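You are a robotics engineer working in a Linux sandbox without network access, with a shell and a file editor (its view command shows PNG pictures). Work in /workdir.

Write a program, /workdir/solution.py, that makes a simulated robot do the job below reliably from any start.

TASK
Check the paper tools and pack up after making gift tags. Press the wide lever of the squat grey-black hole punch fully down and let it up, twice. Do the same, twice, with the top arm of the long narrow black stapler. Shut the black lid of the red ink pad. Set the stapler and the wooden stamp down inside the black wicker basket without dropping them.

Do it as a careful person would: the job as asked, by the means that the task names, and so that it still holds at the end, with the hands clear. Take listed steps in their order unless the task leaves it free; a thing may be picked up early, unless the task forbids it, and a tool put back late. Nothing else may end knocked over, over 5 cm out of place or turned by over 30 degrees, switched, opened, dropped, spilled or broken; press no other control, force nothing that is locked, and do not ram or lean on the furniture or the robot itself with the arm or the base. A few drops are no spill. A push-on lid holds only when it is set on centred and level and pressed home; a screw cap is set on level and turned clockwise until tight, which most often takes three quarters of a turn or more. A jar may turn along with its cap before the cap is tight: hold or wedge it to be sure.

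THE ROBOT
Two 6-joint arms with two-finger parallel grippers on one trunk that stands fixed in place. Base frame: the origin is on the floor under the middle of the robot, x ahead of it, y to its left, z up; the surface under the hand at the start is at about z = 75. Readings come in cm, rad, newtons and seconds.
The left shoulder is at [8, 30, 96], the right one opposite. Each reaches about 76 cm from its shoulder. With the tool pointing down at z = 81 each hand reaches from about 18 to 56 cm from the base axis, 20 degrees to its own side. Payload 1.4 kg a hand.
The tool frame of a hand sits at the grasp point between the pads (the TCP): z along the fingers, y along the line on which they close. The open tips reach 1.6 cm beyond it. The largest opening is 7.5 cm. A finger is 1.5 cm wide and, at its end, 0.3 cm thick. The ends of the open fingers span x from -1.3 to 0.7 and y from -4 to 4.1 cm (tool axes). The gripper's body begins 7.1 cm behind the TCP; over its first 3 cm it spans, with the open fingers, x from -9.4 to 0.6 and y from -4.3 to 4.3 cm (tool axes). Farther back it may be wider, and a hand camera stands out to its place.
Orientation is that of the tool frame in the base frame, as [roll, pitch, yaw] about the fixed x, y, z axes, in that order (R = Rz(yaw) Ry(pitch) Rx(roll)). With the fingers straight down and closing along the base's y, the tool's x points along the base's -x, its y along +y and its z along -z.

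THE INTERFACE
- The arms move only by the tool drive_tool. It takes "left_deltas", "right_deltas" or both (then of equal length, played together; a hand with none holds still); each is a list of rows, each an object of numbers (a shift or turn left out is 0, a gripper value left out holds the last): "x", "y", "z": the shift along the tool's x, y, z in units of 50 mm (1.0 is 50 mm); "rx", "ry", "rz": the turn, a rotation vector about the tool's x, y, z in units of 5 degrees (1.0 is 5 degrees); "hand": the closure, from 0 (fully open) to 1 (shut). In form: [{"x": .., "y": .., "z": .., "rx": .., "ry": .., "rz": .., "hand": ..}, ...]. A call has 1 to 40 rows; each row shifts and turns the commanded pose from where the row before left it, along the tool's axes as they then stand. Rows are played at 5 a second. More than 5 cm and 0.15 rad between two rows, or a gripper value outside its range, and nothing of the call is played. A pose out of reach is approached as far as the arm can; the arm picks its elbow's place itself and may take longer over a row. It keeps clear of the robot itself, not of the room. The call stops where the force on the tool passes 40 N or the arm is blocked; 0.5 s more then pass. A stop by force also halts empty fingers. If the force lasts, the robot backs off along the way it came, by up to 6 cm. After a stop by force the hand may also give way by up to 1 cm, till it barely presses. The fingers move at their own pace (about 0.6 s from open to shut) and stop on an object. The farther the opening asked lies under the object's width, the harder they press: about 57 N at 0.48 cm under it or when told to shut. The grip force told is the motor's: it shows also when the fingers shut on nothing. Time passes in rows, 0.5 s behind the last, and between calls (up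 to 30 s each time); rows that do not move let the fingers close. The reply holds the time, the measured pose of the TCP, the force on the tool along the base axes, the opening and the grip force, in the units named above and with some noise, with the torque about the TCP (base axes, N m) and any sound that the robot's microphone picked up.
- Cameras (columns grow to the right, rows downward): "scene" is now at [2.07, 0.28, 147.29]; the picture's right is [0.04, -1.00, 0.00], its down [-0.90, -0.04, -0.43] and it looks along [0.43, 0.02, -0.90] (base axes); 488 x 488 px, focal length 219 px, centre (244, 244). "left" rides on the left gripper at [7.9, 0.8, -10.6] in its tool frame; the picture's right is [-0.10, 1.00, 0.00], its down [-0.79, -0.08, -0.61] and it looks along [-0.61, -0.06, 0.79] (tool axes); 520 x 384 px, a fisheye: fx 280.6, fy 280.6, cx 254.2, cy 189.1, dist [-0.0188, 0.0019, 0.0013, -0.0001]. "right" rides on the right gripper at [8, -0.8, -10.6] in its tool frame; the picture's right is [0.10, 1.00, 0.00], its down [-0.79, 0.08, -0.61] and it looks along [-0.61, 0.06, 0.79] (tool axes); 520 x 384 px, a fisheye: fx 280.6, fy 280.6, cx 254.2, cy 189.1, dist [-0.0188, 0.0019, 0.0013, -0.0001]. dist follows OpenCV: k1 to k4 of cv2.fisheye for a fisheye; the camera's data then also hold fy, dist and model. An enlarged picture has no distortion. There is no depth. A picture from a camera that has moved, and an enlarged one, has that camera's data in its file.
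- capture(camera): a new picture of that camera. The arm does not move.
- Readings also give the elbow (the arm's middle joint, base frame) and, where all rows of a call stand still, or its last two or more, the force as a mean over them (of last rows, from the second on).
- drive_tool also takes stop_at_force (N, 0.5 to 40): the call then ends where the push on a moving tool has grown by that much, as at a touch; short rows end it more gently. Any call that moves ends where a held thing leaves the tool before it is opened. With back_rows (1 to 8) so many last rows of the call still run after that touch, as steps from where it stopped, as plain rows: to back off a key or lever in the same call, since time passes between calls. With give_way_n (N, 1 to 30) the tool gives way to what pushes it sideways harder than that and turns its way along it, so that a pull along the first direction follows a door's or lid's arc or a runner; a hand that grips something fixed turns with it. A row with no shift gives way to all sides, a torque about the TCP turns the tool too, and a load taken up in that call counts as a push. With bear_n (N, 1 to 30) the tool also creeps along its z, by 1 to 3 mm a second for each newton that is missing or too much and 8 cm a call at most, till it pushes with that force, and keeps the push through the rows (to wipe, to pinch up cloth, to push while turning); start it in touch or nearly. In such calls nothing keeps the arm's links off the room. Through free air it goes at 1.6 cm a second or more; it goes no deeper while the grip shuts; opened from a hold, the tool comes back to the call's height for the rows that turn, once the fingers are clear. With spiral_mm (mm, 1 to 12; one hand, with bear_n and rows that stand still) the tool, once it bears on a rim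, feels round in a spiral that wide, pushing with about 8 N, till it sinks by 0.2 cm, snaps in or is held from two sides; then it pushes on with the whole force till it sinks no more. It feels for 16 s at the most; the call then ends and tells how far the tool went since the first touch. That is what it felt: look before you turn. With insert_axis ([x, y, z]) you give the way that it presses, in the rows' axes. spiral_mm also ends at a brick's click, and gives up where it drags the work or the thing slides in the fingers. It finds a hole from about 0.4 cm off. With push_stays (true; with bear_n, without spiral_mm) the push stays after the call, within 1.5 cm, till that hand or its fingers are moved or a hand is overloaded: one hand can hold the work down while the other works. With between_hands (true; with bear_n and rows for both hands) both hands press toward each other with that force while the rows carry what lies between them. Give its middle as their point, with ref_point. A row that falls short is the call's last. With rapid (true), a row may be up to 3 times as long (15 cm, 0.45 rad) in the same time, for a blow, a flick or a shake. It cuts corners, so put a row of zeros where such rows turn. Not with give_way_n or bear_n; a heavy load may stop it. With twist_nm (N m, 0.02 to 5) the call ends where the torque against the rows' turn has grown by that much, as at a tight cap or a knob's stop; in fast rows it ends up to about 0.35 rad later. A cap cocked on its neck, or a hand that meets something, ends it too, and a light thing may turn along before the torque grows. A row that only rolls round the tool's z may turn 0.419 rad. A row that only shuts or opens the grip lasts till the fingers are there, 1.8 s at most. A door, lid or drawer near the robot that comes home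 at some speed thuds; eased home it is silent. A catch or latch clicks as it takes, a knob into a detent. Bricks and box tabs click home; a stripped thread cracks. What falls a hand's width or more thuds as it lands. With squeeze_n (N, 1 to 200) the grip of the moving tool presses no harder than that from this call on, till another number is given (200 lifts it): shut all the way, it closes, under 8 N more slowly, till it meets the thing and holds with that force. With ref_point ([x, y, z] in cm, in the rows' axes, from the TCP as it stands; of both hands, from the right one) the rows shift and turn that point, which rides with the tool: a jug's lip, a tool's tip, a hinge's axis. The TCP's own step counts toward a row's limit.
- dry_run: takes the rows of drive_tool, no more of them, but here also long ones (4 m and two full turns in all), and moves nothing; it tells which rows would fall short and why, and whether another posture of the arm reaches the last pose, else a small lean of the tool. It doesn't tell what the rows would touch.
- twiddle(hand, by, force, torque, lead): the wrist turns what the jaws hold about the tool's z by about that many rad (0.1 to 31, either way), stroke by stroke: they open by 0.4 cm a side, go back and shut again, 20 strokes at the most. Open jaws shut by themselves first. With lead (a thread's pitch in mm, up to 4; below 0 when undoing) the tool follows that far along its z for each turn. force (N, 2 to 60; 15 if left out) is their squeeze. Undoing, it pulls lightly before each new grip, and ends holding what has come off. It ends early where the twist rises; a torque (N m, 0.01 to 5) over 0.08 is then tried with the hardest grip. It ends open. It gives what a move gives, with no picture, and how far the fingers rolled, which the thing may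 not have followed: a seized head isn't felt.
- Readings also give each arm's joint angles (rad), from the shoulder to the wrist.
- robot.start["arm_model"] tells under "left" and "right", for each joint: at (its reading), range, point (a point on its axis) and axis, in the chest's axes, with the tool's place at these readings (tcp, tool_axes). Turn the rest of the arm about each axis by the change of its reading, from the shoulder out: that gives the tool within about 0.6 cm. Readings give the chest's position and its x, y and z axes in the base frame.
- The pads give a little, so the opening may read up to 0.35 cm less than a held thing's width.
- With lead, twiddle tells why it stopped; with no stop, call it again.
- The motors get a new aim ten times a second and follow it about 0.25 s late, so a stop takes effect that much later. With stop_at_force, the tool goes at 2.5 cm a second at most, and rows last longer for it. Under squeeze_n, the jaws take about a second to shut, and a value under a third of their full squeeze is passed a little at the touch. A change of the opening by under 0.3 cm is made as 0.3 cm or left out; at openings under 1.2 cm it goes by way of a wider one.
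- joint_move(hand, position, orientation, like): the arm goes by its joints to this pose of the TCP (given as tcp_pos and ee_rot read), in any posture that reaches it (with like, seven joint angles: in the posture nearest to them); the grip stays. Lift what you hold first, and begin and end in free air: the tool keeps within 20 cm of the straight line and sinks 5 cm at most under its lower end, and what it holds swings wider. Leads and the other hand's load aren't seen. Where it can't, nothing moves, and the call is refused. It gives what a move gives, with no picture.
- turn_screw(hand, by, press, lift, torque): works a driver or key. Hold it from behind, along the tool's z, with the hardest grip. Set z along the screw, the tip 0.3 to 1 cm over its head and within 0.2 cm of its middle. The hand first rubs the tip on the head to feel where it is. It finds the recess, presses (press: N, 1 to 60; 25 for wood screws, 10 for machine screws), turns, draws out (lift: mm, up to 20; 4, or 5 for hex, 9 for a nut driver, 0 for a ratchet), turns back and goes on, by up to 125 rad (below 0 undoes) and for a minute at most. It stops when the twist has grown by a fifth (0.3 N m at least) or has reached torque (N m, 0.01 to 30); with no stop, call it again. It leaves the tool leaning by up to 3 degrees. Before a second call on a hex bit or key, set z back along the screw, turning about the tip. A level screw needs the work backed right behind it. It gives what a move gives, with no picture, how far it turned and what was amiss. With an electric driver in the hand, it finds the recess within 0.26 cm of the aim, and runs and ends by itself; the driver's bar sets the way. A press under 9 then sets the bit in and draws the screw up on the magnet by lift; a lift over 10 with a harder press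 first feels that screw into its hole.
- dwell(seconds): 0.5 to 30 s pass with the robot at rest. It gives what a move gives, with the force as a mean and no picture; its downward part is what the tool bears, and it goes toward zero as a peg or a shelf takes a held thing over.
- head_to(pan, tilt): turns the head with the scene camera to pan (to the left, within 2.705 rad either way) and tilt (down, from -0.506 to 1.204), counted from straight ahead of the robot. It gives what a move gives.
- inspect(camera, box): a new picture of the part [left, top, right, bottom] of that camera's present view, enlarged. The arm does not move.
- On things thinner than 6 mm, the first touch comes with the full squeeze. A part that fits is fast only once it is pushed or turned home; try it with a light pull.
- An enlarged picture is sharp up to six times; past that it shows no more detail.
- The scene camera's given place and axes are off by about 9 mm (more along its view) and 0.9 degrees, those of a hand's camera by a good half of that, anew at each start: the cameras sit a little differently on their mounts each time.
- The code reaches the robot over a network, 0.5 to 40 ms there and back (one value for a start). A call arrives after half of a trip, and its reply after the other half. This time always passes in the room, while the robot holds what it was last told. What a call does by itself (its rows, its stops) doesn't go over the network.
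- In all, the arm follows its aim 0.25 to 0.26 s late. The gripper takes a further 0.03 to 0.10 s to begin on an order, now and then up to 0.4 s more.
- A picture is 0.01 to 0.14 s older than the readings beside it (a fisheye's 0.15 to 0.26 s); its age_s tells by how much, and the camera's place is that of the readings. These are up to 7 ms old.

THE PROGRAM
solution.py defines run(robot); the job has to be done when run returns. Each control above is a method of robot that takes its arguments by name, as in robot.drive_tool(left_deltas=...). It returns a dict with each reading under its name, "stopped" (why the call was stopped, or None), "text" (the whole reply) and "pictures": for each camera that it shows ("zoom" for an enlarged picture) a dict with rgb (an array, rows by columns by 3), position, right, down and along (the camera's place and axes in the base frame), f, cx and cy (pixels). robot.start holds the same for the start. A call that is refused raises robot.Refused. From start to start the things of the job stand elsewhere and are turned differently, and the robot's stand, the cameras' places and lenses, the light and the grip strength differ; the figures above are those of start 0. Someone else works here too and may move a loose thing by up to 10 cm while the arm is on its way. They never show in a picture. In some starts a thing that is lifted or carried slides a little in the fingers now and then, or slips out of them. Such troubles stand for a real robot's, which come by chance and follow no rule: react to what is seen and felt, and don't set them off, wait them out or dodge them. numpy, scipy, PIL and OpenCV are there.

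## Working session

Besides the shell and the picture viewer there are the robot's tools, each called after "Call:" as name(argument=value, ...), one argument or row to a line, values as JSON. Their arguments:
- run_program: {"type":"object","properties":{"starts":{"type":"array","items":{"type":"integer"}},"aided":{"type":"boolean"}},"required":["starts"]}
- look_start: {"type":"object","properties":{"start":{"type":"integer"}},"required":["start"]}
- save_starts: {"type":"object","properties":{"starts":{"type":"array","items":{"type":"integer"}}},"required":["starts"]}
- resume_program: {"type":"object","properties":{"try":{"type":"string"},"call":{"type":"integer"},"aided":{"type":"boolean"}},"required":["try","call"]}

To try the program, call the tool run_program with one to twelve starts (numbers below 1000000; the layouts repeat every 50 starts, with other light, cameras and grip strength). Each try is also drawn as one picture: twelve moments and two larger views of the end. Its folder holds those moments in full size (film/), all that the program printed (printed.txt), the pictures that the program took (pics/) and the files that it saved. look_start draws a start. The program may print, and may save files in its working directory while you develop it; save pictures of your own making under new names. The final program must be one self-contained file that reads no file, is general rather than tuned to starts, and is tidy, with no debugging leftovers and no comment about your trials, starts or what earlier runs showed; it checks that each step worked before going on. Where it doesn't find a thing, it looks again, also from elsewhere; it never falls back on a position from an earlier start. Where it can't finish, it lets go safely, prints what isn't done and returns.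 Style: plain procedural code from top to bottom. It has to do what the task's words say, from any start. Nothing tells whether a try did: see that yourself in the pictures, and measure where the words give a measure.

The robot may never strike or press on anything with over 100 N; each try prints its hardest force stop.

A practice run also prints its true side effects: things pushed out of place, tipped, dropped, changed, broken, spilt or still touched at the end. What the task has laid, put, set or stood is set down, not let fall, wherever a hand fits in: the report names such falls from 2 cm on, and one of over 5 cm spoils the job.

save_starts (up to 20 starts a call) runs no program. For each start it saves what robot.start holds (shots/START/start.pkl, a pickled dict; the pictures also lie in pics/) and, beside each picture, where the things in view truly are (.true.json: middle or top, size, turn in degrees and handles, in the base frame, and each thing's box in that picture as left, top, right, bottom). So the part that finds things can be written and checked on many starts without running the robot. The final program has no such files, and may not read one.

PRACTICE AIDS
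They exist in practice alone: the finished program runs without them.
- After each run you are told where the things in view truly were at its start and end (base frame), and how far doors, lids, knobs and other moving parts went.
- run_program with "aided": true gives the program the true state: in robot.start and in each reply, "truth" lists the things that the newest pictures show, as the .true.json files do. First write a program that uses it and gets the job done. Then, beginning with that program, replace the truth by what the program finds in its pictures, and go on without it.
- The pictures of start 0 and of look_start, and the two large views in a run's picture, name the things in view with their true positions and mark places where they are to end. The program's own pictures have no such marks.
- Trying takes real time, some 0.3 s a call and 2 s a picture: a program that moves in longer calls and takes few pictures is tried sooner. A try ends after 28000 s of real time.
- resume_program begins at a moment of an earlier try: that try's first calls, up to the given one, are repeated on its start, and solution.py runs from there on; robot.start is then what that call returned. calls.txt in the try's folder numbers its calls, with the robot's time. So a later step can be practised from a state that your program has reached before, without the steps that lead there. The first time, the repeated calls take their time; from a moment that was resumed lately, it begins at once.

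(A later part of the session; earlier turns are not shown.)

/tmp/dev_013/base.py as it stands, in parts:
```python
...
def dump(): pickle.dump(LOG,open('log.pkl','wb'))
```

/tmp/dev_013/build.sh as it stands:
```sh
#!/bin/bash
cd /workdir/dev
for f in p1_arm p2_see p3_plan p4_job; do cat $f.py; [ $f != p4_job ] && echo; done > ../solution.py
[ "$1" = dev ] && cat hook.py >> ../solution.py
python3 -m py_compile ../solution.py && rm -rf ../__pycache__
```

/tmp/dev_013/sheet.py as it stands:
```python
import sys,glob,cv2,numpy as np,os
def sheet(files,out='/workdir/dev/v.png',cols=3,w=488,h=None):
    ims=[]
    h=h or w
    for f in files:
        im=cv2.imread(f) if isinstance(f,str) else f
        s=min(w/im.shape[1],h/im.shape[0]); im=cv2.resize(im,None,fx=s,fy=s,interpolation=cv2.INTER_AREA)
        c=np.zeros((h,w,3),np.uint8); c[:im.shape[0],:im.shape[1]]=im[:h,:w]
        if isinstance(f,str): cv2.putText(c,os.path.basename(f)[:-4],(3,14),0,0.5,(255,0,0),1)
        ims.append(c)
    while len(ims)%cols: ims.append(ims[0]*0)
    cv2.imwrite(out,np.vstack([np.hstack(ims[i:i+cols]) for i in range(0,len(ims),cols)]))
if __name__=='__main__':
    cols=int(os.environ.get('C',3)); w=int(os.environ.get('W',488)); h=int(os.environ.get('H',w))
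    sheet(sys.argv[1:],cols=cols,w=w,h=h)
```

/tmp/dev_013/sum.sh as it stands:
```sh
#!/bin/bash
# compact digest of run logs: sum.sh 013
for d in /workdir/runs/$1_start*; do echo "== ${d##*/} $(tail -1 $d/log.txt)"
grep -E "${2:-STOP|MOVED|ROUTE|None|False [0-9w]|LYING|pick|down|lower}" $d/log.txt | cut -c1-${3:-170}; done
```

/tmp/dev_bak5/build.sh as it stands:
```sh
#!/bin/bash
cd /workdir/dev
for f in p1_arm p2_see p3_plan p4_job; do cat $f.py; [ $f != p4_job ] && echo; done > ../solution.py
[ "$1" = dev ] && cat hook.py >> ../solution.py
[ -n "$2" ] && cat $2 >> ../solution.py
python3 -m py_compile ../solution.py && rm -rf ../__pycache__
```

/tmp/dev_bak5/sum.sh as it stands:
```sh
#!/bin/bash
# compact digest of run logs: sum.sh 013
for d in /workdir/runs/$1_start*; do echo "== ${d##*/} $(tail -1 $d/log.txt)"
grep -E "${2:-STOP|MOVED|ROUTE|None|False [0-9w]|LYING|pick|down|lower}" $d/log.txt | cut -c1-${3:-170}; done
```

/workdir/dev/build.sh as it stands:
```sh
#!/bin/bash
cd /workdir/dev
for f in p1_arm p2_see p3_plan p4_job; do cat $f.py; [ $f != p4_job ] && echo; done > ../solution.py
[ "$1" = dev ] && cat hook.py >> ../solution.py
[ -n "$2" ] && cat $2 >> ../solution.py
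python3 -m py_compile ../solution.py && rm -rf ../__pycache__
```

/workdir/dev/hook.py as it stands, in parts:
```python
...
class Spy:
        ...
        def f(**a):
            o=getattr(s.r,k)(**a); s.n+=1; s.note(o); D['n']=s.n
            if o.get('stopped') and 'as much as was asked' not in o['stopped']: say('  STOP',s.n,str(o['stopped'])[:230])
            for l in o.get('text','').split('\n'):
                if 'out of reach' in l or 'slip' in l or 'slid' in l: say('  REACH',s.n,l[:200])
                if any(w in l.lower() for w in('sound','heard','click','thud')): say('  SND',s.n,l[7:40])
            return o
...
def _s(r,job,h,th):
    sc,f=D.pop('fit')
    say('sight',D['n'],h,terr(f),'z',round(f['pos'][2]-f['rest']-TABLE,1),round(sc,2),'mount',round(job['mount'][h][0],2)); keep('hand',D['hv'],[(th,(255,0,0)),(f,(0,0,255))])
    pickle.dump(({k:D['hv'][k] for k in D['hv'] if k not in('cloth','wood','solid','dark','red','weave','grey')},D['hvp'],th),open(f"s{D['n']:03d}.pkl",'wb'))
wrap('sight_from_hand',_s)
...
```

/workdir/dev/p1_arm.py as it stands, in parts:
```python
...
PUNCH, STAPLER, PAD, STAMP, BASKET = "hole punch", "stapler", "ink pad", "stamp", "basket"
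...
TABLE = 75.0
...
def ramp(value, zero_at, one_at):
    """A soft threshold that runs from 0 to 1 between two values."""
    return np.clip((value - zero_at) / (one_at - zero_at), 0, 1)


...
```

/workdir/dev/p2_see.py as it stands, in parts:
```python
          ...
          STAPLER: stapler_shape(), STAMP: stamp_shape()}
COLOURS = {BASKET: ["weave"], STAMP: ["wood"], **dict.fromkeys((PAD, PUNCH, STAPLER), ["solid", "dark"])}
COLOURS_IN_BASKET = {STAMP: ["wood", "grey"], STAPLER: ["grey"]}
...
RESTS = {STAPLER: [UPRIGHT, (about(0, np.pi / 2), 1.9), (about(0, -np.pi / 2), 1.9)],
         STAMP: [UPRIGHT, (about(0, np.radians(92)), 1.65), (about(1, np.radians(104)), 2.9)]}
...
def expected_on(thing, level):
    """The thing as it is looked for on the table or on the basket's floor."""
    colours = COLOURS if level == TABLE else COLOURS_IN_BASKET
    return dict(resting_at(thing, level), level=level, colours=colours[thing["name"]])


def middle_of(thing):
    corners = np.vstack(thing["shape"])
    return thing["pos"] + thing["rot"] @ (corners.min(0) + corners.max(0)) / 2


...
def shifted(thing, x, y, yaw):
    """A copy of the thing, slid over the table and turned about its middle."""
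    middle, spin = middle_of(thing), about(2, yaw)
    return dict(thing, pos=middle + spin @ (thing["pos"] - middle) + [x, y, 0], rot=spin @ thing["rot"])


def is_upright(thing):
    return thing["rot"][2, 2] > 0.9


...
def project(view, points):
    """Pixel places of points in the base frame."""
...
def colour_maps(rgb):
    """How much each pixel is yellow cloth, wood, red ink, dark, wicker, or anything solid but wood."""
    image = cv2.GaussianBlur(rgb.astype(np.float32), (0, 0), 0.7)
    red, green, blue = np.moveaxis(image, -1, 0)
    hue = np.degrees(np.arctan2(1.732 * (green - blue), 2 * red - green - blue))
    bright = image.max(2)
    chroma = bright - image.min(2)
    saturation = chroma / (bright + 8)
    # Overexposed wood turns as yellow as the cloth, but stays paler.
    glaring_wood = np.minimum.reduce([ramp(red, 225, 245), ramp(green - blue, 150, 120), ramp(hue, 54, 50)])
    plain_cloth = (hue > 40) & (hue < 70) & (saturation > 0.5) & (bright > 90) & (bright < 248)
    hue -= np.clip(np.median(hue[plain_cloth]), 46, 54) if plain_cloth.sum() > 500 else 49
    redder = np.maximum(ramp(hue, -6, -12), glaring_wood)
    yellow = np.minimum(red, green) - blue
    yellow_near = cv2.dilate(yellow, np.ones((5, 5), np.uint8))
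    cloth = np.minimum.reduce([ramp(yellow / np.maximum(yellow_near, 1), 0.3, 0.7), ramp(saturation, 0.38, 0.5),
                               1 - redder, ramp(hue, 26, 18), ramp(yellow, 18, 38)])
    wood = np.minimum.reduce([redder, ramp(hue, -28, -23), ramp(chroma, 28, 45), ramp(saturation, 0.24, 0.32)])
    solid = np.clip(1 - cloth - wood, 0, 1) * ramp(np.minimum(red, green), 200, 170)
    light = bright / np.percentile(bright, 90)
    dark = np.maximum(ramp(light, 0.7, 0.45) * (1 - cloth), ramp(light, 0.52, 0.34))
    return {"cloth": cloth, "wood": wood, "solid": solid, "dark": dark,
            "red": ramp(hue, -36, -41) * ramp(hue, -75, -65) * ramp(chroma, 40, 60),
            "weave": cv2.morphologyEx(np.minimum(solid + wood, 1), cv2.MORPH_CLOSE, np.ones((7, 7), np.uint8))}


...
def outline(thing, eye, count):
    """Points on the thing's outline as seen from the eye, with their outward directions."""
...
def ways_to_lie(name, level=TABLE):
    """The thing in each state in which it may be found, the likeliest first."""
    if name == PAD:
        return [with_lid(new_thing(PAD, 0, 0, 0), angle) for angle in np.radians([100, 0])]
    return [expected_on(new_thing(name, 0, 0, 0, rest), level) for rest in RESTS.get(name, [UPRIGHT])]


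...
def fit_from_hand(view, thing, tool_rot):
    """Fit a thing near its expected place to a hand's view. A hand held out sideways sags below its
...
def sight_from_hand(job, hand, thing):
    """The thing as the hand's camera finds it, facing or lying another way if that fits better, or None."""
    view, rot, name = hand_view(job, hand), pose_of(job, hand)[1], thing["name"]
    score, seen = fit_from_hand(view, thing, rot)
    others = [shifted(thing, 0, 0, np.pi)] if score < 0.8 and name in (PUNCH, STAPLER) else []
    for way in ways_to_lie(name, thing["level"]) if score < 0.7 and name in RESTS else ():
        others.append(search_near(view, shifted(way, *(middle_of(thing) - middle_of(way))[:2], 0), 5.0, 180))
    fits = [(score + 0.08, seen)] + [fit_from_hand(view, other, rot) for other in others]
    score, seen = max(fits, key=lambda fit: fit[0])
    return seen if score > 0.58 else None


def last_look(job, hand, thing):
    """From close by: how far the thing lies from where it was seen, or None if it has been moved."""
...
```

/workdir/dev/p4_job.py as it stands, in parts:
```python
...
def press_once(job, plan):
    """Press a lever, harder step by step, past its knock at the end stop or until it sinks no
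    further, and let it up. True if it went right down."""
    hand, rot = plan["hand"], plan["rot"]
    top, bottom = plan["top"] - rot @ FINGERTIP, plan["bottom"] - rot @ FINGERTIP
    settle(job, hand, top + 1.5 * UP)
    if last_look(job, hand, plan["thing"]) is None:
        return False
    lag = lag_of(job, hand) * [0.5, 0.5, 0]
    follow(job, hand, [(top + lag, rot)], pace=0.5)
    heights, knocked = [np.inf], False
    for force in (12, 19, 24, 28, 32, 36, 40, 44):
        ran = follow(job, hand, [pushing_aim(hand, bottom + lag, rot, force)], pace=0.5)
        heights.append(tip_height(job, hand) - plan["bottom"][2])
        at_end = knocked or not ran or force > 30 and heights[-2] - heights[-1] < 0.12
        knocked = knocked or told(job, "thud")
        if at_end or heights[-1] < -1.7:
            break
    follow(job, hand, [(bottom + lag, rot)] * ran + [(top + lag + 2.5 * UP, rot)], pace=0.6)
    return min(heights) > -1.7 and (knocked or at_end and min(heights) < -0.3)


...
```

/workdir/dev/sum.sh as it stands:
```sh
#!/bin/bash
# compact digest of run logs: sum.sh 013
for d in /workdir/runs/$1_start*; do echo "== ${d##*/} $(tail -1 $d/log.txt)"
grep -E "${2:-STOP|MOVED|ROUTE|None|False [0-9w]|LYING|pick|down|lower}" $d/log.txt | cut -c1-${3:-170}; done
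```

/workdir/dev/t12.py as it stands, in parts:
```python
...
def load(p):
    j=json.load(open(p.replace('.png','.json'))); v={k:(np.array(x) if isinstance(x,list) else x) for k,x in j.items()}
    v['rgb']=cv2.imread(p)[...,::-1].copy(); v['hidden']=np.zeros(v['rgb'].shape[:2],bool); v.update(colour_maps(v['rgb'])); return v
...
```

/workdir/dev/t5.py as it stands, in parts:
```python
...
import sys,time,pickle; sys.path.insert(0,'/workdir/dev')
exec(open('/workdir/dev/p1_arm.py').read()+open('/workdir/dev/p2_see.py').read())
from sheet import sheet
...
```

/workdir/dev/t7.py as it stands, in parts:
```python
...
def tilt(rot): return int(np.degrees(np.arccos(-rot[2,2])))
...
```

View /workdir/dev/v.png

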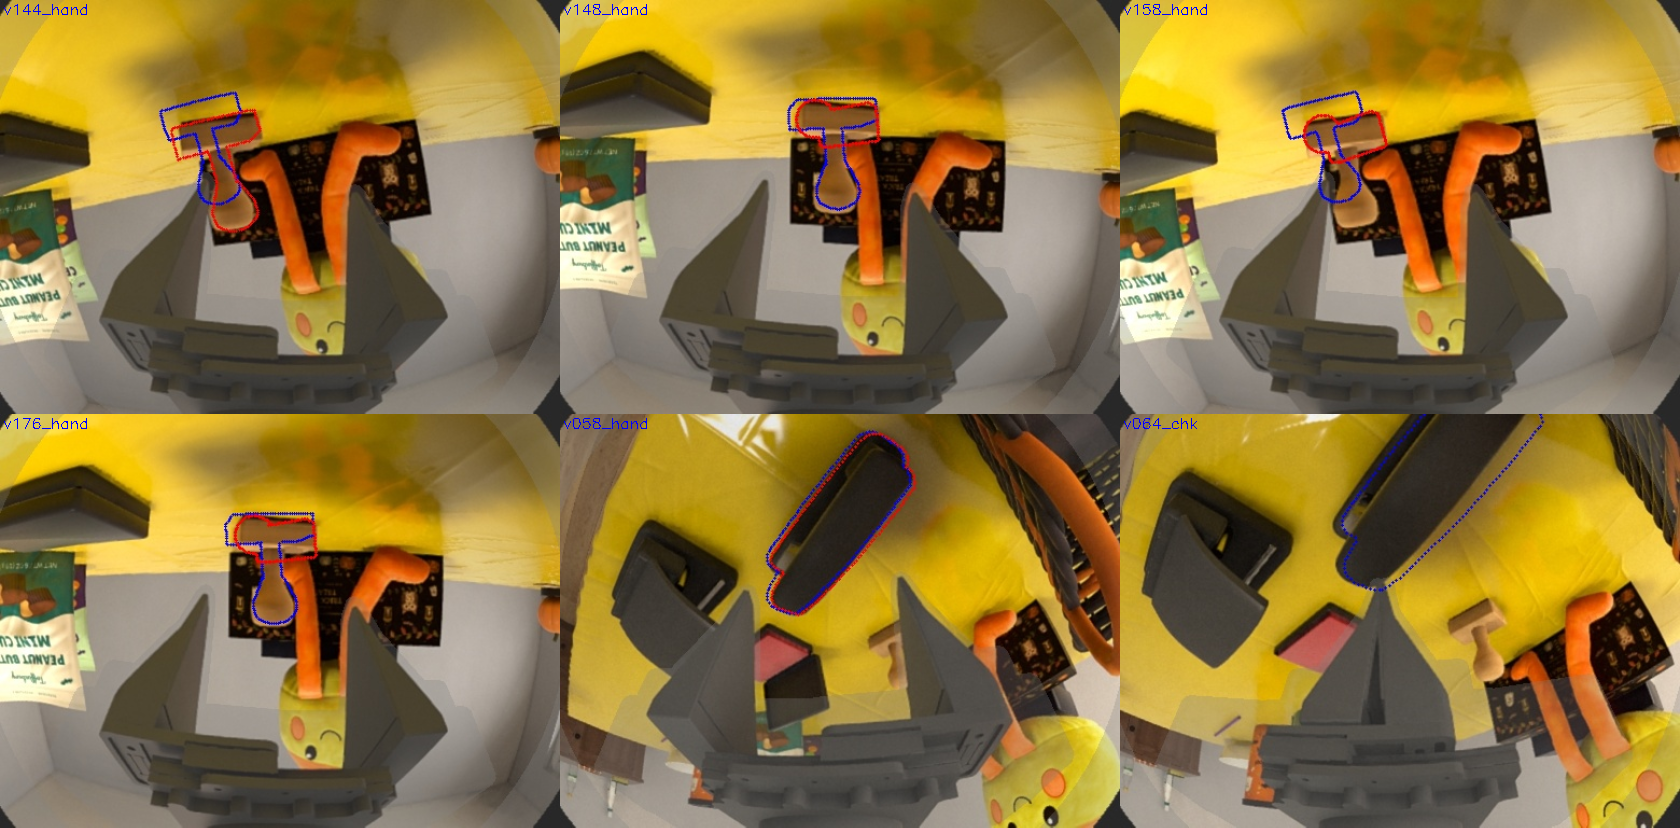

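```bash
cd /workdir; python3 - <<'E'
def edit(p,pairs):
    s=open(p).read()
    for a,b in pairs:
        assert s.count(a)==1,(p,s.count(a),a); s=s.replace(a,b)
    open(p,'w').write(s)
edit('dev/p2_see.py',[
('''    for way in ways_to_lie(name, thing["level"]) if score < 0.7 and name in RESTS else ():
        others.append(''','''    has_fallen = thing["level"] > TABLE or not is_upright(thing)
    for way in ways_to_lie(name, thing["level"]) if has_fallen and score < 0.8 else ():
        others.append('''),
])
edit('dev/p4_job.py',[
('''        if at_end or heights[-1] < -1.7:
            break''','''        missed = heights[-1] < -2.5
        if at_end or missed:
            break'''),
('''    return min(heights) > -1.7 and (knocked or at_end and min(heights) < -0.3)''',
'''    return knocked or at_end and not missed and min(heights) < -0.3'''),
])
E
cat > dev/t19.py <<'E'
exec(open('/workdir/dev/t7.py').read().split("if __name__")[0])
from sheet import sheet
from multiprocessing import Pool
def one(f):
    v,(pos,rot),th=pickle.load(open(f,'rb'))
    if th['name']!=STAMP or not is_upright(th) or th.get('level',TABLE)>TABLE: return None
    v.update(colour_maps(v['rgb'])); th=expected_on(dict(th,rest=0.),TABLE)
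    sc,t=fit_from_hand(v,th,rot)
    c=project(v,middle_of(t)).astype(int); ims=[]
    for im in [v['rgb'][...,::-1].copy()]+[np.dstack([v[k]*255]*3).astype(np.uint8) for k in th['colours']]:
        im=cv2.copyMakeBorder(im,90,90,90,90,0)[c[1]+10:c[1]+170,c[0]+20:c[0]+160]; ims.append(im)
    ims[0]=ims[0].copy()
    for q in project(v,outline(t,v['position'],50)[0])-c+[70,80]: cv2.circle(ims[0],tuple(q.astype(int).tolist()),1,(0,0,255),-1)
    return sc,f[14:-4],np.vstack(ims),tilt(rot) if 'tilt' in globals() else 0,t['pos']
with Pool(2) as p: R=[r for r in p.map(one,sorted(glob.glob('/workdir/runs/01[67]*/s[0-9]*.pkl')+glob.glob('/workdir/runs/02*/s[0-9]*.pkl'))) if r]
R.sort(key=lambda r:r[0]); print(len(R),np.round([r[0] for r in R],2).tolist()); print([r[1] for r in R[:10]])
pickle.dump({r[1]:(r[0],r[4]) for r in R},open('/tmp/t19_%s.pkl'%(sys.argv[1] if sys.argv[1:] else 'x'),'wb'))
cv2.imwrite('/workdir/dev/v.png',cv2.resize(np.hstack([r[2] for r in R[:10]]),None,fx=1.2,fy=1.2))
E
export OMP_NUM_THREADS=1 OPENBLAS_NUM_THREADS=1; python3 dev/t19.py base
```

```text
98 [0.59, 0.59, 0.6, 0.61, 0.61, 0.63, 0.63, 0.64, 0.65, 0.65, 0.66, 0.68, 0.68, 0.68, 0.69, 0.69, 0.69, 0.71, 0.71, 0.72, 0.73, 0.73, 0.74, 0.76, 0.76, 0.76, 0.77, 0.77, 0.78, 0.78, 0.78, 0.78, 0.79, 0.8, 0.8, 0.84, 0.85, 0.85, 0.85, 0.85, 0.85, 0.85, 0.86, 0.86, 0.86, 0.86, 0.86, 0.86, 0.87, 0.87, 0.88, 0.88, 0.89, 0.89, 0.89, 0.89, 0.89, 0.9, 0.9, 0.9, 0.91, 0.91, 0.91, 0.91, 0.91, 0.91, 0.92, 0.92, 0.92, 0.92, 0.92, 0.92, 0.93, 0.93, 0.93, 0.93, 0.93, 0.93, 0.93, 0.94, 0.94, 0.94, 0.94, 0.94, 0.94, 0.94, 0.95, 0.95, 0.95, 0.95, 0.95, 0.97, 0.97, 0.97, 0.97, 0.97, 0.98, 0.98]
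['024_start1/s162', '023_start22/s088', '021_start22/s092', '016_start14/s140', '023_start1/s090', '024_start1/s148', '024_start1/s176', '020_start4/s181', '024_start22/s158', '021_start22/s088']
```

View /workdir/dev/v.png

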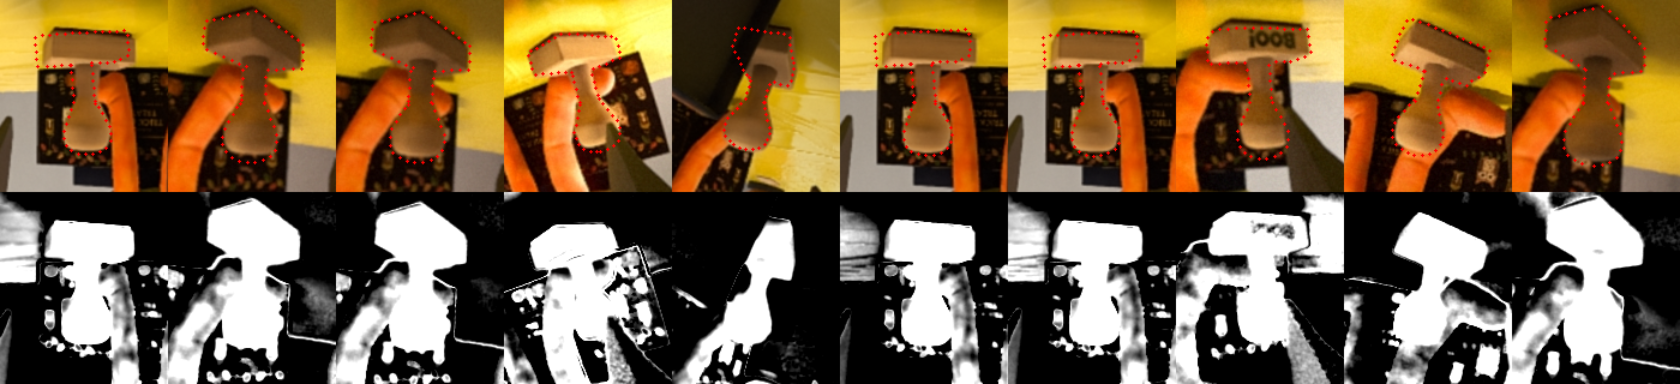

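```bash
cd /workdir; cp dev/p2_see.py /tmp/p2_before_pale.py; python3 - <<'E'
def edit(p,pairs):
    s=open(p).read()
    for a,b in pairs:
        assert s.count(a)==1,(p,s.count(a),a); s=s.replace(a,b)
    open(p,'w').write(s)
edit('dev/p2_see.py',[
('''STAMP: ["wood"], **dict''','''STAMP: ["wood", "pale"], **dict'''),
('''    return {"cloth": cloth, "wood": wood, "solid": solid, "dark": dark,
''','''    return {"cloth": cloth, "wood": wood, "solid": solid, "dark": dark,
            "pale": wood * ramp((red - green) / (red + 8), 0.48, 0.4),
'''),
('''is yellow cloth, wood, red ink, dark, wicker, or anything solid but wood."""''','''is yellow cloth, wood, wood paler than orange, red ink, dark, wicker,
    or anything solid but wood."""'''),
])
E
export OMP_NUM_THREADS=1 OPENBLAS_NUM_THREADS=1; python3 dev/t19.py x; python3 - <<'E'
import pickle,numpy as np
a,b=(pickle.load(open(f'/tmp/t19_{k}.pkl','rb')) for k in('base','x'))
d=sorted([(np.linalg.norm(a[k][1]-b[k][1]).round(2),k,round(a[k][0],2),round(b[k][0],2),(b[k][1]-a[k][1]).round(1).tolist()) for k in a],reverse=True)
for x in d[:8]: print(*x)
E
```

```text
98 [0.65, 0.69, 0.69, 0.7, 0.7, 0.71, 0.72, 0.74, 0.74, 0.75, 0.75, 0.76, 0.76, 0.76, 0.76, 0.77, 0.77, 0.77, 0.77, 0.77, 0.78, 0.78, 0.78, 0.79, 0.79, 0.8, 0.8, 0.81, 0.82, 0.83, 0.84, 0.84, 0.85, 0.85, 0.85, 0.85, 0.86, 0.86, 0.86, 0.86, 0.86, 0.86, 0.87, 0.87, 0.87, 0.88, 0.88, 0.89, 0.89, 0.89, 0.89, 0.89, 0.89, 0.9, 0.9, 0.9, 0.9, 0.91, 0.91, 0.91, 0.91, 0.91, 0.91, 0.91, 0.91, 0.92, 0.92, 0.92, 0.92, 0.92, 0.92, 0.93, 0.93, 0.93, 0.93, 0.93, 0.93, 0.94, 0.94, 0.94, 0.94, 0.94, 0.94, 0.95, 0.95, 0.95, 0.95, 0.95, 0.95, 0.95, 0.97, 0.97, 0.97, 0.97, 0.97, 0.97, 0.98, 0.98]
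['023_start1/s090', '024_start1/s172', '024_start1/s158', '016_start14/s140', '023_start22/s088', '020_start6/s130', '021_start22/s092', '024_start1/s162', '024_start20/s203', '021_start22/s088']
0.79 023_start1/s090 0.61 0.65 [-0.4, -0.6, 0.2]
0.59 016_start7/s126 0.86 0.87 [0.5, -0.3, -0.1]
0.51 020_start4/s181 0.64 0.75 [-0.2, 0.0, -0.5]
0.44 020_start6/s134 0.73 0.76 [0.2, -0.3, 0.1]
0.4 024_start26/s161 0.69 0.77 [-0.2, 0.1, -0.3]
0.37 024_start1/s144 0.78 0.77 [0.4, -0.1, 0.0]
0.3 021_start22/s092 0.6 0.72 [0.3, 0.1, -0.1]
0.29 016_start14/s144 0.68 0.8 [0.3, -0.0, -0.1]
```

View /workdir/dev/v.png

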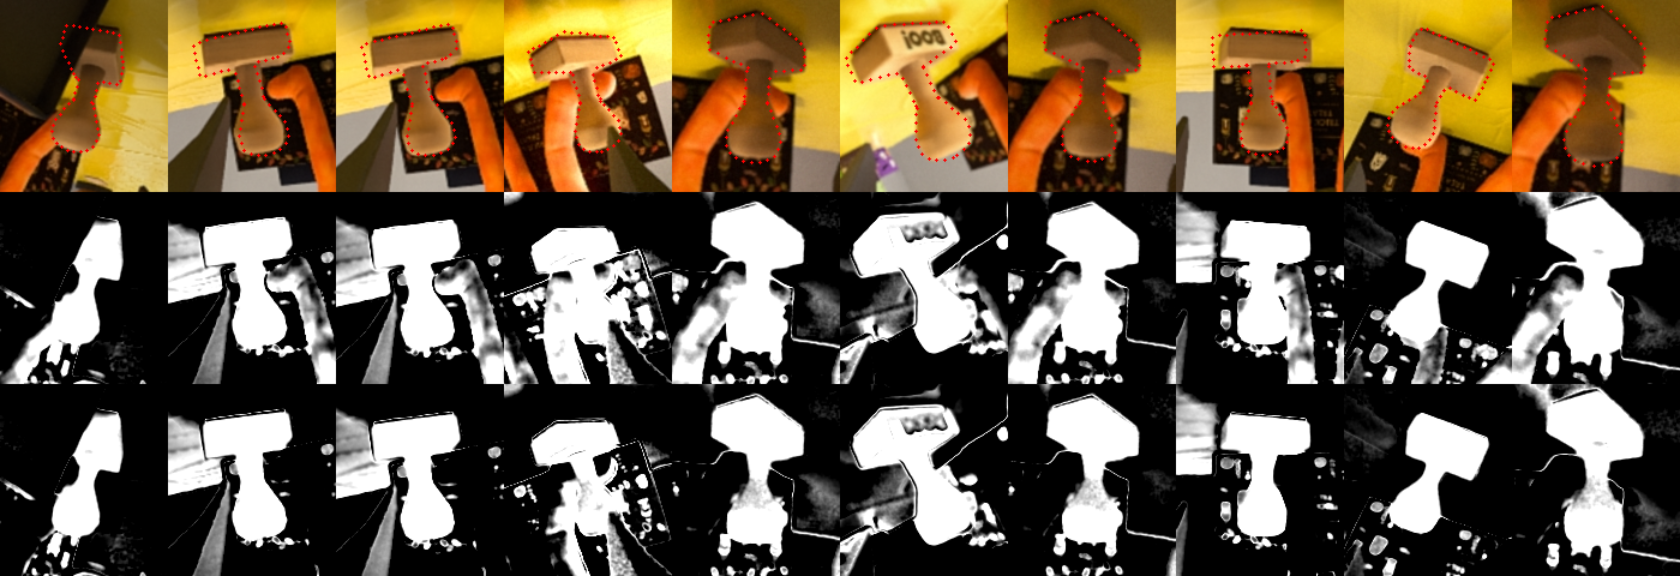

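```bash
cd /workdir; sed -i "s/'weave','grey')/'weave','grey','pale')/g" dev/hook.py; export OMP_NUM_THREADS=1 OPENBLAS_NUM_THREADS=1; sed -n 1,40p dev/t14.py | cut -c1-220; (timeout 560 python3 dev/t15.py x stamp 2>&1 | tail -8 | cut -c1-400)
```

```text
# overview search regression
exec(open('/workdir/dev/t13.py').read().split("if __name__=='__main__':\n    name")[0])
def overviews():
    seen=set()
    for d in sorted(glob.glob('/workdir/runs/0[1-9][0-9]_start*'),reverse=True):
        s=int(d.split('start')[1])
        if s in seen or s%50>=30 or not os.path.exists(d+'/pics/015_zoom.png') or not os.path.exists(d+'/pics/014_scene.png'): continue
        seen.add(s); yield s,d
import os
if __name__=='__main__':
    only=[int(a) for a in sys.argv[1:]]
    for s,d in sorted(overviews()):
        if only and s not in only: continue
        job={'head_picture':load(d+'/pics/014_scene.png')}; map_table(job)
        v=load(d+'/pics/015_zoom.png'); T=truth(s); out=[]; known=[]
        for n in SHAPES:
            st=new_thing(n,0,0,0)
            if n==PAD: st=with_lid(st,np.radians(100))
            c=search_table(job,without(v,known),st)
            ok=[np.linalg.norm((middle_of(t)-middle_of(T[n]))[:2])<4 for _,t in c]
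            rank=ok.index(True) if any(ok) else -1
            out.append(f"{n[-5:]} {rank}:{c[rank][0] if rank>=0 else 0:.2f}/{max([sc for (sc,_),o in zip(c,ok) if not o]+[0]):.2f}")
            if rank>=0: known.append(refine(v,c[rank][1])[0])
        print(s,' | '.join(out),flush=True)
hand stamp 57 mean 0.867 016_14/s140:0.70 020_6/s130:0.71 024_20/s203:0.74 020_4/s181:0.75 024_8/s150:0.76 CHG [('016_start14/s140', (0.61), (0.7), 0.2), ('016_start16/s122', (0.76), (0.78), 0.6), ('016_start14/s144', (0.65), (0.8), 0.3), ('016_start7/s126', (0.86), (0.87), 0.6), ('016_start23/s132', (0.85), (0.95), 0.1)]
head stamp 31 mean 0.936 54:0.77 19:0.81 13:0.88 28:0.89 0:0.90 CHG [('6', (0.83), (0.93), 0.1), ('25', (0.71), (0.95), 0.0), ('2', (0.85), (0.98), 0.0)]
```

```bash
cd /workdir; export OMP_NUM_THREADS=1 OPENBLAS_NUM_THREADS=1; cat > dev/t20.py <<'E'
# last look on saved views: accept rate on the true place, and on places moved by 3/5/8 cm
exec(open('/workdir/dev/t7.py').read().split("if __name__")[0])
from multiprocessing import Pool
def one(f):
    global hand_view
    v,(pos,rot),th,T=pickle.load(open(f,'rb'))
    if th['name']!=STAMP or not is_upright(th) or th.get('level',TABLE)>TABLE: return None
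    v.update(colour_maps(v['rgb'])); hand_view=lambda *a:v; out=[]
    for cols in(['wood'],['wood','pale']):
        t=dict(th,colours=cols); r=last_look(None,0,t)
        fake=[last_look(None,0,shifted(t,d*np.cos(a),d*np.sin(a),0)) is not None for d in(3,6) for a in(0,1.6,3.1,4.7)]
        out.append((r,sum(fake)))
    return f[14:-4],out
with Pool(2) as p: R=[r for r in p.map(one,sorted(glob.glob('/workdir/runs/02*/c[0-9]*.pkl'))) if r]
print(len(R))
for k in(0,1): print('rejected',[r[0] for r in R if r[1][k][0] is None],'fake accepted',sum(r[1][k][1] for r in R),'of',8*len(R))
print('max diff',sorted([round(float(np.linalg.norm(r[1][0][0]-r[1][1][0])),2) for r in R if r[1][0][0] is not None and r[1][1][0] is not None])[-6:])
E
timeout 560 python3 dev/t20.py
```

```text
54
rejected [] fake accepted 0 of 432
rejected [] fake accepted 0 of 432
max diff [0.21, 0.23, 0.26, 0.28, 0.35, 0.42]
```

```bash
cd /workdir; dev/build.sh dev
```

```text
(no output)
```

Call:
run_program(
  starts=[51,70,72,76,64,56],
  aided=true,
)

```text
start 51: the program ran to its end; ended at 435 s after 199 calls; force stops 0; side effects: none; picture: runs/025_start51/film.png
truly, at the start (base frame, cm): hole punch lever middle [48.0, -10.0, 80.8], turned to -0.0 degrees (shut 0.0, open 16.0); stapler arm middle [57.8, 8.6, 79.1], turned to -0.0 degrees (shut 0.0, open 9.0); ink pad lid middle [66.9, -14.0, 79.4], turned to 100.0 degrees (shut 0.0, open 180.0); stapler middle [57.7, 8.6, 76.6], turned 20.0 degrees; boo basket middle [54.1, 39.1, 84.6], turned 69.0 degrees; boo stamp middle [70.1, -1.7, 78.6], turned 71.0 degrees; hole punch middle [47.0, -10.0, 76.9], turned 90.0 degrees; ink pad middle [62.0, -14.0, 75.7], turned -90.0 degrees; pouch of peanut butter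 cups middle [75.5, -32.5, 84.7], turned -112.0 degrees; tumbler lid middle [73.5, -51.5, 92.0], turned -80.0 degrees; halloween tumbler middle [73.5, -51.5, 83.6], turned -80.0 degrees; straw middle [65.8, -60.0, 75.4], turned -87.0 degrees
truly, at the end (base frame, cm): hole punch lever middle [48.0, -10.0, 80.8], turned to -0.0 degrees (shut 0.0, open 16.0); stapler arm middle [54.0, 44.1, 79.7], turned to -0.0 degrees (shut 0.0, open 9.0); ink pad lid middle [61.7, -14.1, 76.7], turned to -0.0 degrees (shut 0.0, open 180.0); stapler middle [53.9, 44.0, 77.2], turned 64.0 degrees; boo basket middle [54.3, 39.2, 84.6], turned 69.0 degrees; boo stamp middle [55.6, 32.3, 79.2], turned -33.0 degrees; wooden gift tag middle [50.0, 70.0, 75.2], turned -90.0 degrees
truly, parts that move: hole punch lever turns from 0 (shut) to 16 (open) degrees: -0 at the start, -0 to 16 on the way, -0 at the end; stapler arm turns from 0 (shut) to 9 (open) degrees: -0 at the start, -0 to 9 on the way, -0 at the end; ink pad lid turns from 0 (shut) to 180 (open) degrees: 100 at the start, -0 to 100 on the way, -0 at the end; bath bomb box flap turns from 0 (shut) to 150 (open) degrees: 0 at the start, 0 to 0 on the way, 0 at the end
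All done.

start 70: the program ran to its end; ended at 413 s after 196 calls; force stops 0; side effects: none; picture: runs/025_start70/film.png
truly, at the start (base frame, cm): hole punch lever middle [43.0, -10.0, 80.8], turned to -0.0 degrees (shut 0.0, open 16.0); stapler arm middle [48.6, 5.6, 79.1], turned to -0.0 degrees (shut 0.0, open 9.0); ink pad lid middle [61.9, -14.0, 79.4], turned to 100.0 degrees (shut 0.0, open 180.0); stapler middle [48.6, 5.5, 76.6], turned 102.0 degrees; boo basket middle [48.8, 34.5, 84.6], turned -88.0 degrees; boo stamp middle [65.7, -0.5, 78.6], turned 90.0 degrees; hole punch middle [42.0, -10.0, 76.9], turned 90.0 degrees; ink pad middle [57.0, -14.0, 75.7], turned -90.0 degrees; pouch of peanut butter cups middle [70.5, -32.5, 84.7], turned -112.0 degrees; tumbler lid middle [68.5, -51.5, 92.0], turned -80.0 degrees; halloween tumbler middle [68.5, -51.5, 83.6], turned -80.0 degrees; straw middle [60.8, -60.0, 75.4], turned -87.0 degrees; wooden gift tag middle [45.0, 70.0, 75.2], turned -90.0 degrees
truly, at the end (base frame, cm): hole punch lever middle [43.0, -10.0, 80.8], turned to -0.0 degrees (shut 0.0, open 16.0); stapler arm middle [48.8, 30.1, 79.7], turned to -0.0 degrees (shut 0.0, open 9.0); ink pad lid middle [56.7, -14.1, 76.7], turned to -0.0 degrees (shut 0.0, open 180.0); stapler middle [48.7, 30.3, 77.2], turned -63.0 degrees; boo basket middle [48.8, 34.5, 84.6], turned -88.0 degrees; boo stamp middle [54.7, 38.7, 79.2], turned 135.0 degrees; wooden gift tag middle [45.0, 70.0, 75.2], turned -90.0 degrees; tumbler lid middle [68.5, -51.5, 92.0], turned -80.0 degrees; straw middle [60.8, -60.0, 75.4], turned -87.0 degrees; halloween tumbler middle [68.5, -51.5, 83.6], turned -80.0 degrees
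truly, parts that move: hole punch lever turns from 0 (shut) to 16 (open) degrees: -0 at the start, -0 to 16 on the way, -0 at the end; stapler arm turns from 0 (shut) to 9 (open) degrees: -0 at the start, -0 to 9 on the way, -0 at the end; ink pad lid turns from 0 (shut) to 180 (open) degrees: 100 at the start, -0 to 100 on the way, -0 at the end; bath bomb box flap turns from 0 (shut) to 150 (open) degrees: 0 at the start, 0 to 0 on the way, 0 at the end
All done.

start 72: the program ran to its end; ended at 350 s after 187 calls; force stops 0; side effects: none; picture: runs/025_start72/film.png
truly, at the start (base frame, cm): hole punch lever middle [43.0, -15.0, 80.8], turned to -0.0 degrees (shut 0.0, open 16.0); stapler arm middle [42.3, -3.1, 79.1], turned to -0.0 degrees (shut 0.0, open 9.0); ink pad lid middle [61.9, -19.0, 79.4], turned to 100.0 degrees (shut 0.0, open 180.0); stapler middle [42.2, -3.1, 76.6], turned -8.0 degrees; boo basket middle [44.2, 28.8, 84.6], turned -81.0 degrees; boo stamp middle [66.3, 1.8, 78.6], turned 69.0 degrees; hole punch middle [42.0, -15.0, 76.9], turned 90.0 degrees; ink pad middle [57.0, -19.0, 75.7], turned -90.0 degrees; pouch of peanut butter cups middle [70.5, -37.5, 84.7], turned -112.0 degrees; wooden gift tag middle [45.0, 65.0, 75.2], turned -90.0 degrees; halloween tumbler middle [68.5, -56.5, 83.6], turned -80.0 degrees; tumbler lid middle [68.5, -56.5, 92.0], turned -80.0 degrees; straw middle [60.8, -65.0, 75.4], turned -87.0 degrees; wooden gift tag middle [65.0, 65.0, 75.2], turned -90.0 degrees
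truly, at the end (base frame, cm): hole punch lever middle [43.0, -15.0, 80.8], turned to -0.0 degrees (shut 0.0, open 16.0); stapler arm middle [45.2, 25.8, 79.7], turned to -0.0 degrees (shut 0.0, open 9.0); ink pad lid middle [56.7, -19.1, 76.7], turned to -0.0 degrees (shut 0.0, open 180.0); stapler middle [45.1, 25.9, 77.2], turned -53.0 degrees; boo basket middle [44.2, 28.8, 84.6], turned -81.0 degrees; boo stamp middle [46.3, 36.6, 79.2], turned 142.0 degrees; wooden gift tag middle [45.0, 65.0, 75.2], turned -90.0 degrees; tumbler lid middle [68.5, -56.5, 92.0], turned -80.0 degrees; hole punch middle [42.0, -15.0, 76.9], turned 90.0 degrees; halloween tumbler middle [68.5, -56.5, 83.6], turned -80.0 degrees; straw middle [60.8, -65.0, 75.4], turned -87.0 degrees
truly, parts that move: hole punch lever turns from 0 (shut) to 16 (open) degrees: -0 at the start, -0 to 16 on the way, -0 at the end; stapler arm turns from 0 (shut) to 9 (open) degrees: -0 at the start, -0 to 9 on the way, -0 at the end; ink pad lid turns from 0 (shut) to 180 (open) degrees: 100 at the start, -0 to 100 on the way, -0 at the end; bath bomb box flap turns from 0 (shut) to 150 (open) degrees: 0 at the start, 0 to 0 on the way, 0 at the end
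All done.

start 76: the program ran to its end; ended at 504 s after 234 calls; force stops 0; side effects: none; picture: runs/025_start76/film.png
truly, at the start (base frame, cm): hole punch lever middle [48.0, -15.0, 80.8], turned to -0.0 degrees (shut 0.0, open 16.0); stapler arm middle [53.3, 1.7, 79.1], turned to -0.0 degrees (shut 0.0, open 9.0); ink pad lid middle [66.9, -19.0, 79.4], turned to 100.0 degrees (shut 0.0, open 180.0); stapler middle [53.3, 1.8, 76.6], turned -74.0 degrees; boo basket middle [60.0, 25.0, 84.6], turned 0.0 degrees; boo stamp middle [68.3, 4.5, 78.6], turned 88.0 degrees; hole punch middle [47.0, -15.0, 76.9], turned 90.0 degrees; ink pad middle [62.0, -19.0, 75.7], turned -90.0 degrees; pouch of peanut butter cups middle [75.5, -37.5, 84.7], turned -112.0 degrees; wooden gift tag middle [50.0, 65.0, 75.2], turned -90.0 degrees; halloween tumbler middle [73.5, -56.5, 83.6], turned -80.0 degrees; tumbler lid middle [73.5, -56.5, 92.0], turned -80.0 degrees
truly, at the end (base frame, cm): hole punch lever middle [48.1, -15.0, 80.8], turned to -0.0 degrees (shut 0.0, open 16.0); stapler arm middle [65.4, 27.0, 79.7], turned to -0.0 degrees (shut 0.0, open 9.0); ink pad lid middle [61.5, -18.7, 76.7], turned to -0.0 degrees (shut 0.0, open 180.0); stapler middle [65.5, 27.1, 77.2], turned -178.0 degrees; boo basket middle [60.7, 25.0, 84.6], turned 0.0 degrees; boo stamp middle [53.8, 20.8, 79.2], turned 156.0 degrees; wooden gift tag middle [50.0, 65.0, 75.2], turned -90.0 degrees
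truly, parts that move: hole punch lever turns from 0 (shut) to 16 (open) degrees: -0 at the start, -0 to 16 on the way, -0 at the end; stapler arm turns from 0 (shut) to 9 (open) degrees: -0 at the start, -0 to 9 on the way, -0 at the end; ink pad lid turns from 0 (shut) to 180 (open) degrees: 100 at the start, -0 to 100.4 on the way, -0 at the end; bath bomb box flap turns from 0 (shut) to 150 (open) degrees: 0 at the start, 0 to 0 on the way, 0 at the end
All done.

start 64: the program ran to its end; ended at 344 s after 164 calls; force stops 0; side effects: none; picture: runs/025_start64/film.png
truly, at the start (base frame, cm): hole punch lever middle [48.0, -15.0, 80.8], turned to -0.0 degrees (shut 0.0, open 16.0); stapler arm middle [50.7, -2.1, 79.1], turned to -0.0 degrees (shut 0.0, open 9.0); ink pad lid middle [66.9, -19.0, 79.4], turned to 100.0 degrees (shut 0.0, open 180.0); stapler middle [50.8, -2.1, 76.6], turned 174.0 degrees; boo basket middle [57.4, 32.0, 84.6], turned 82.0 degrees; boo stamp middle [69.8, 5.5, 78.6], turned 46.0 degrees; hole punch middle [47.0, -15.0, 76.9], turned 90.0 degrees; ink pad middle [62.0, -19.0, 75.7], turned -90.0 degrees; pouch of peanut butter cups middle [75.5, -37.5, 84.7], turned -112.0 degrees; wooden gift tag middle [50.0, 65.0, 75.2], turned -90.0 degrees; tumbler lid middle [73.5, -56.5, 92.0], turned -80.0 degrees; halloween tumbler middle [73.5, -56.5, 83.6], turned -80.0 degrees
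truly, at the end (base frame, cm): hole punch lever middle [48.0, -15.0, 80.8], turned to -0.0 degrees (shut 0.0, open 16.0); stapler arm middle [55.6, 36.2, 79.7], turned to -0.0 degrees (shut 0.0, open 9.0); ink pad lid middle [61.9, -19.0, 76.7], turned to -0.0 degrees (shut 0.0, open 180.0); stapler middle [55.6, 36.3, 77.2], turned -96.0 degrees; boo basket middle [57.4, 32.0, 84.6], turned 82.0 degrees; boo stamp middle [64.4, 31.3, 79.2], turned 76.0 degrees; wooden gift tag middle [50.0, 65.0, 75.2], turned -90.0 degrees
truly, parts that move: hole punch lever turns from 0 (shut) to 16 (open) degrees: -0 at the start, -0 to 16 on the way, -0 at the end; stapler arm turns from 0 (shut) to 9 (open) degrees: -0 at the start, -0 to 9 on the way, -0 at the end; ink pad lid turns from 0 (shut) to 180 (open) degrees: 100 at the start, -0 to 100.1 on the way, -0 at the end; bath bomb box flap turns from 0 (shut) to 150 (open) degrees: 0 at the start, 0 to 0 on the way, 0 at the end
All done.

start 56: the program ran to its end; ended at 407 s after 190 calls; force stops 0; side effects: none; picture: runs/025_start56/film.png
truly, at the start (base frame, cm): hole punch lever middle [48.0, -15.0, 80.8], turned to -0.0 degrees (shut 0.0, open 16.0); stapler arm middle [43.9, -1.0, 79.1], turned to -0.0 degrees (shut 0.0, open 9.0); ink pad lid middle [66.9, -19.0, 79.4], turned to 100.0 degrees (shut 0.0, open 180.0); stapler middle [43.8, -1.0, 76.6], turned 7.0 degrees; boo basket middle [53.7, 33.5, 84.6], turned -11.0 degrees; boo stamp middle [70.7, 0.0, 78.6], turned 180.0 degrees; hole punch middle [47.0, -15.0, 76.9], turned 90.0 degrees; ink pad middle [62.0, -19.0, 75.7], turned -90.0 degrees; pouch of peanut butter cups middle [75.5, -37.5, 84.7], turned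 -112.0 degrees; halloween tumbler middle [73.5, -56.5, 83.6], turned -80.0 degrees; tumbler lid middle [73.5, -56.5, 92.0], turned -80.0 degrees
truly, at the end (base frame, cm): hole punch lever middle [48.0, -15.0, 80.8], turned to -0.0 degrees (shut 0.0, open 16.0); stapler arm middle [57.8, 30.4, 79.7], turned to -0.0 degrees (shut 0.0, open 9.0); ink pad lid middle [61.8, -19.0, 76.7], turned to -0.0 degrees (shut 0.0, open 180.0); stapler middle [57.7, 30.4, 77.2], turned -7.0 degrees; boo basket middle [53.9, 33.5, 84.6], turned -11.0 degrees; boo stamp middle [47.0, 38.8, 79.2], turned -166.0 degrees; wooden gift tag middle [50.0, 65.0, 75.2], turned -90.0 degrees
truly, parts that move: hole punch lever turns from 0 (shut) to 16 (open) degrees: -0 at the start, -0 to 16 on the way, -0 at the end; stapler arm turns from 0 (shut) to 9 (open) degrees: -0 at the start, -0 to 9 on the way, -0 at the end; ink pad lid turns from 0 (shut) to 180 (open) degrees: 100 at the start, -0 to 100 on the way, -0 at the end; bath bomb box flap turns from 0 (shut) to 150 (open) degrees: 0 at the start, 0 to 0 on the way, 0 at the end
All done.
```

```bash
cd /workdir; dev/sum.sh 025 'STOP|MOVED|ROUTE|REACH|(press|pick|down [0-9]+|check [0-9]+|lid [0-9]+|lower) False|plan.*None|inbasket.*None' 130; grep -c ' press ' runs/025_*/log.txt; grep -E 'plan|lid |down|lower' runs/025_start76/log.txt | cut -c1-150
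```

```text
== 025_start51 435 end calls 199 wall 482
== 025_start56 407 end calls 190 wall 456
237   MOVED boo basket [53.7,33.5,84.6] -11.0 -> [53.9,33.5,84.6] -11.0 tilt 0 call 120
== 025_start64 344 end calls 164 wall 383
110   STOP 64 stopped in row 6 (right hand): the arm was blocked (hand on something outside); the commanded pose is now the measur
127   STOP 74 stopped in row 6 (right hand): the arm was blocked (hand on something outside); the commanded pose is now the measur
== 025_start70 413 end calls 196 wall 453
== 025_start72 350 end calls 187 wall 398
== 025_start76 503 end calls 234 wall 568
68   STOP 47 stopped in row 4 (right hand): the arm was blocked (hand on something outside); the commanded pose is now the measure
110   STOP 69 stopped in row 3 (left hand): the arm was blocked (hand on something outside); the commanded pose is now the measure
325   MOVED boo basket [60.1,25,84.6] 0.0 -> [60.3,25,84.6] 0.0 tilt 0 call 162
328   MOVED boo basket [60.4,25,84.6] 0.0 -> [60.7,25.1,84.6] 0.0 tilt 0 call 164
runs/025_start51/log.txt:4
runs/025_start56/log.txt:4
runs/025_start64/log.txt:4
runs/025_start70/log.txt:4
runs/025_start72/log.txt:4
runs/025_start76/log.txt:4
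30 plan 22 hole punch (right,(0.1),8,)
92 plan 56 stapler (left,(1.9),23,)
156 plan 89 ink pad (right,(7.6),45,)
183 lid 102 True -0.0 None
215 plan 113 stapler (right,(16.8),35,False)
262    lower True [0.4,0.1,0.2] [-3.1/4.4/-1N/0.7,-3.5/4.6/-3N/1.0,-2.3/3.6/1N/0.0,-1.7/3.4/2N/0.0,-1.1/3.3/5N/0.0,-1.1/3.3/5N/0.0]
262 down 133 True False F [-1,0,5] w 3.53 apler[-0.2,-0.2]2 [75,78.2] 1 -0.0
296 plan 144 stapler (left,(2.3),35,True)
330    lower True [0.9,0.1,-0.1] [-4.1/4.0/-2N/0.6,-4.0/4.7/-1N/1.3,-2.8/3.7/1N/0.6,-2.1/3.6/4N/0.6,-1.4/3.5/6N/0.6,-1.4/3.5/6N/0.6]
330 down 165 True True F [0,1,6] w 3.47 apler[-1,-0.1]1 [75.6,78.9] 1 -0.0
375 plan 176 stamp (left,(12.4),54,False)
417    lower True [0.7,-0.6,0.4] [-2.8/7.2/-2N/1.7,-1.7/6.1/1N/0.6,-1.6/5.5/1N/0.0,-0.8/5.4/4N/0.0,-0.1/5.4/5N/0.0,-0.1/5.3/6N/0.0]
417 down 196 True False F [-0,0,6] w 2.74 stamp[-1,1]5 [75,82.4] 2 -0.0
458 plan 206 stamp (left,(1.8),9,True)
494    lower True [0.7,-0.1,0] [-2.7/8.4/-1N/3.0,-2.0/6.8/1N/1.4,-2.0/6.0/2N/0.6,-1.3/6.0/1N/0.6,-0.5/5.9/8N/0.6,-0.5/6.0/6N/0.6]
494 down 229 True True F [2,2,6] w 2.74 stamp[-0.8,0.6]-1 [75.6,83.2] 4 -0.0
```

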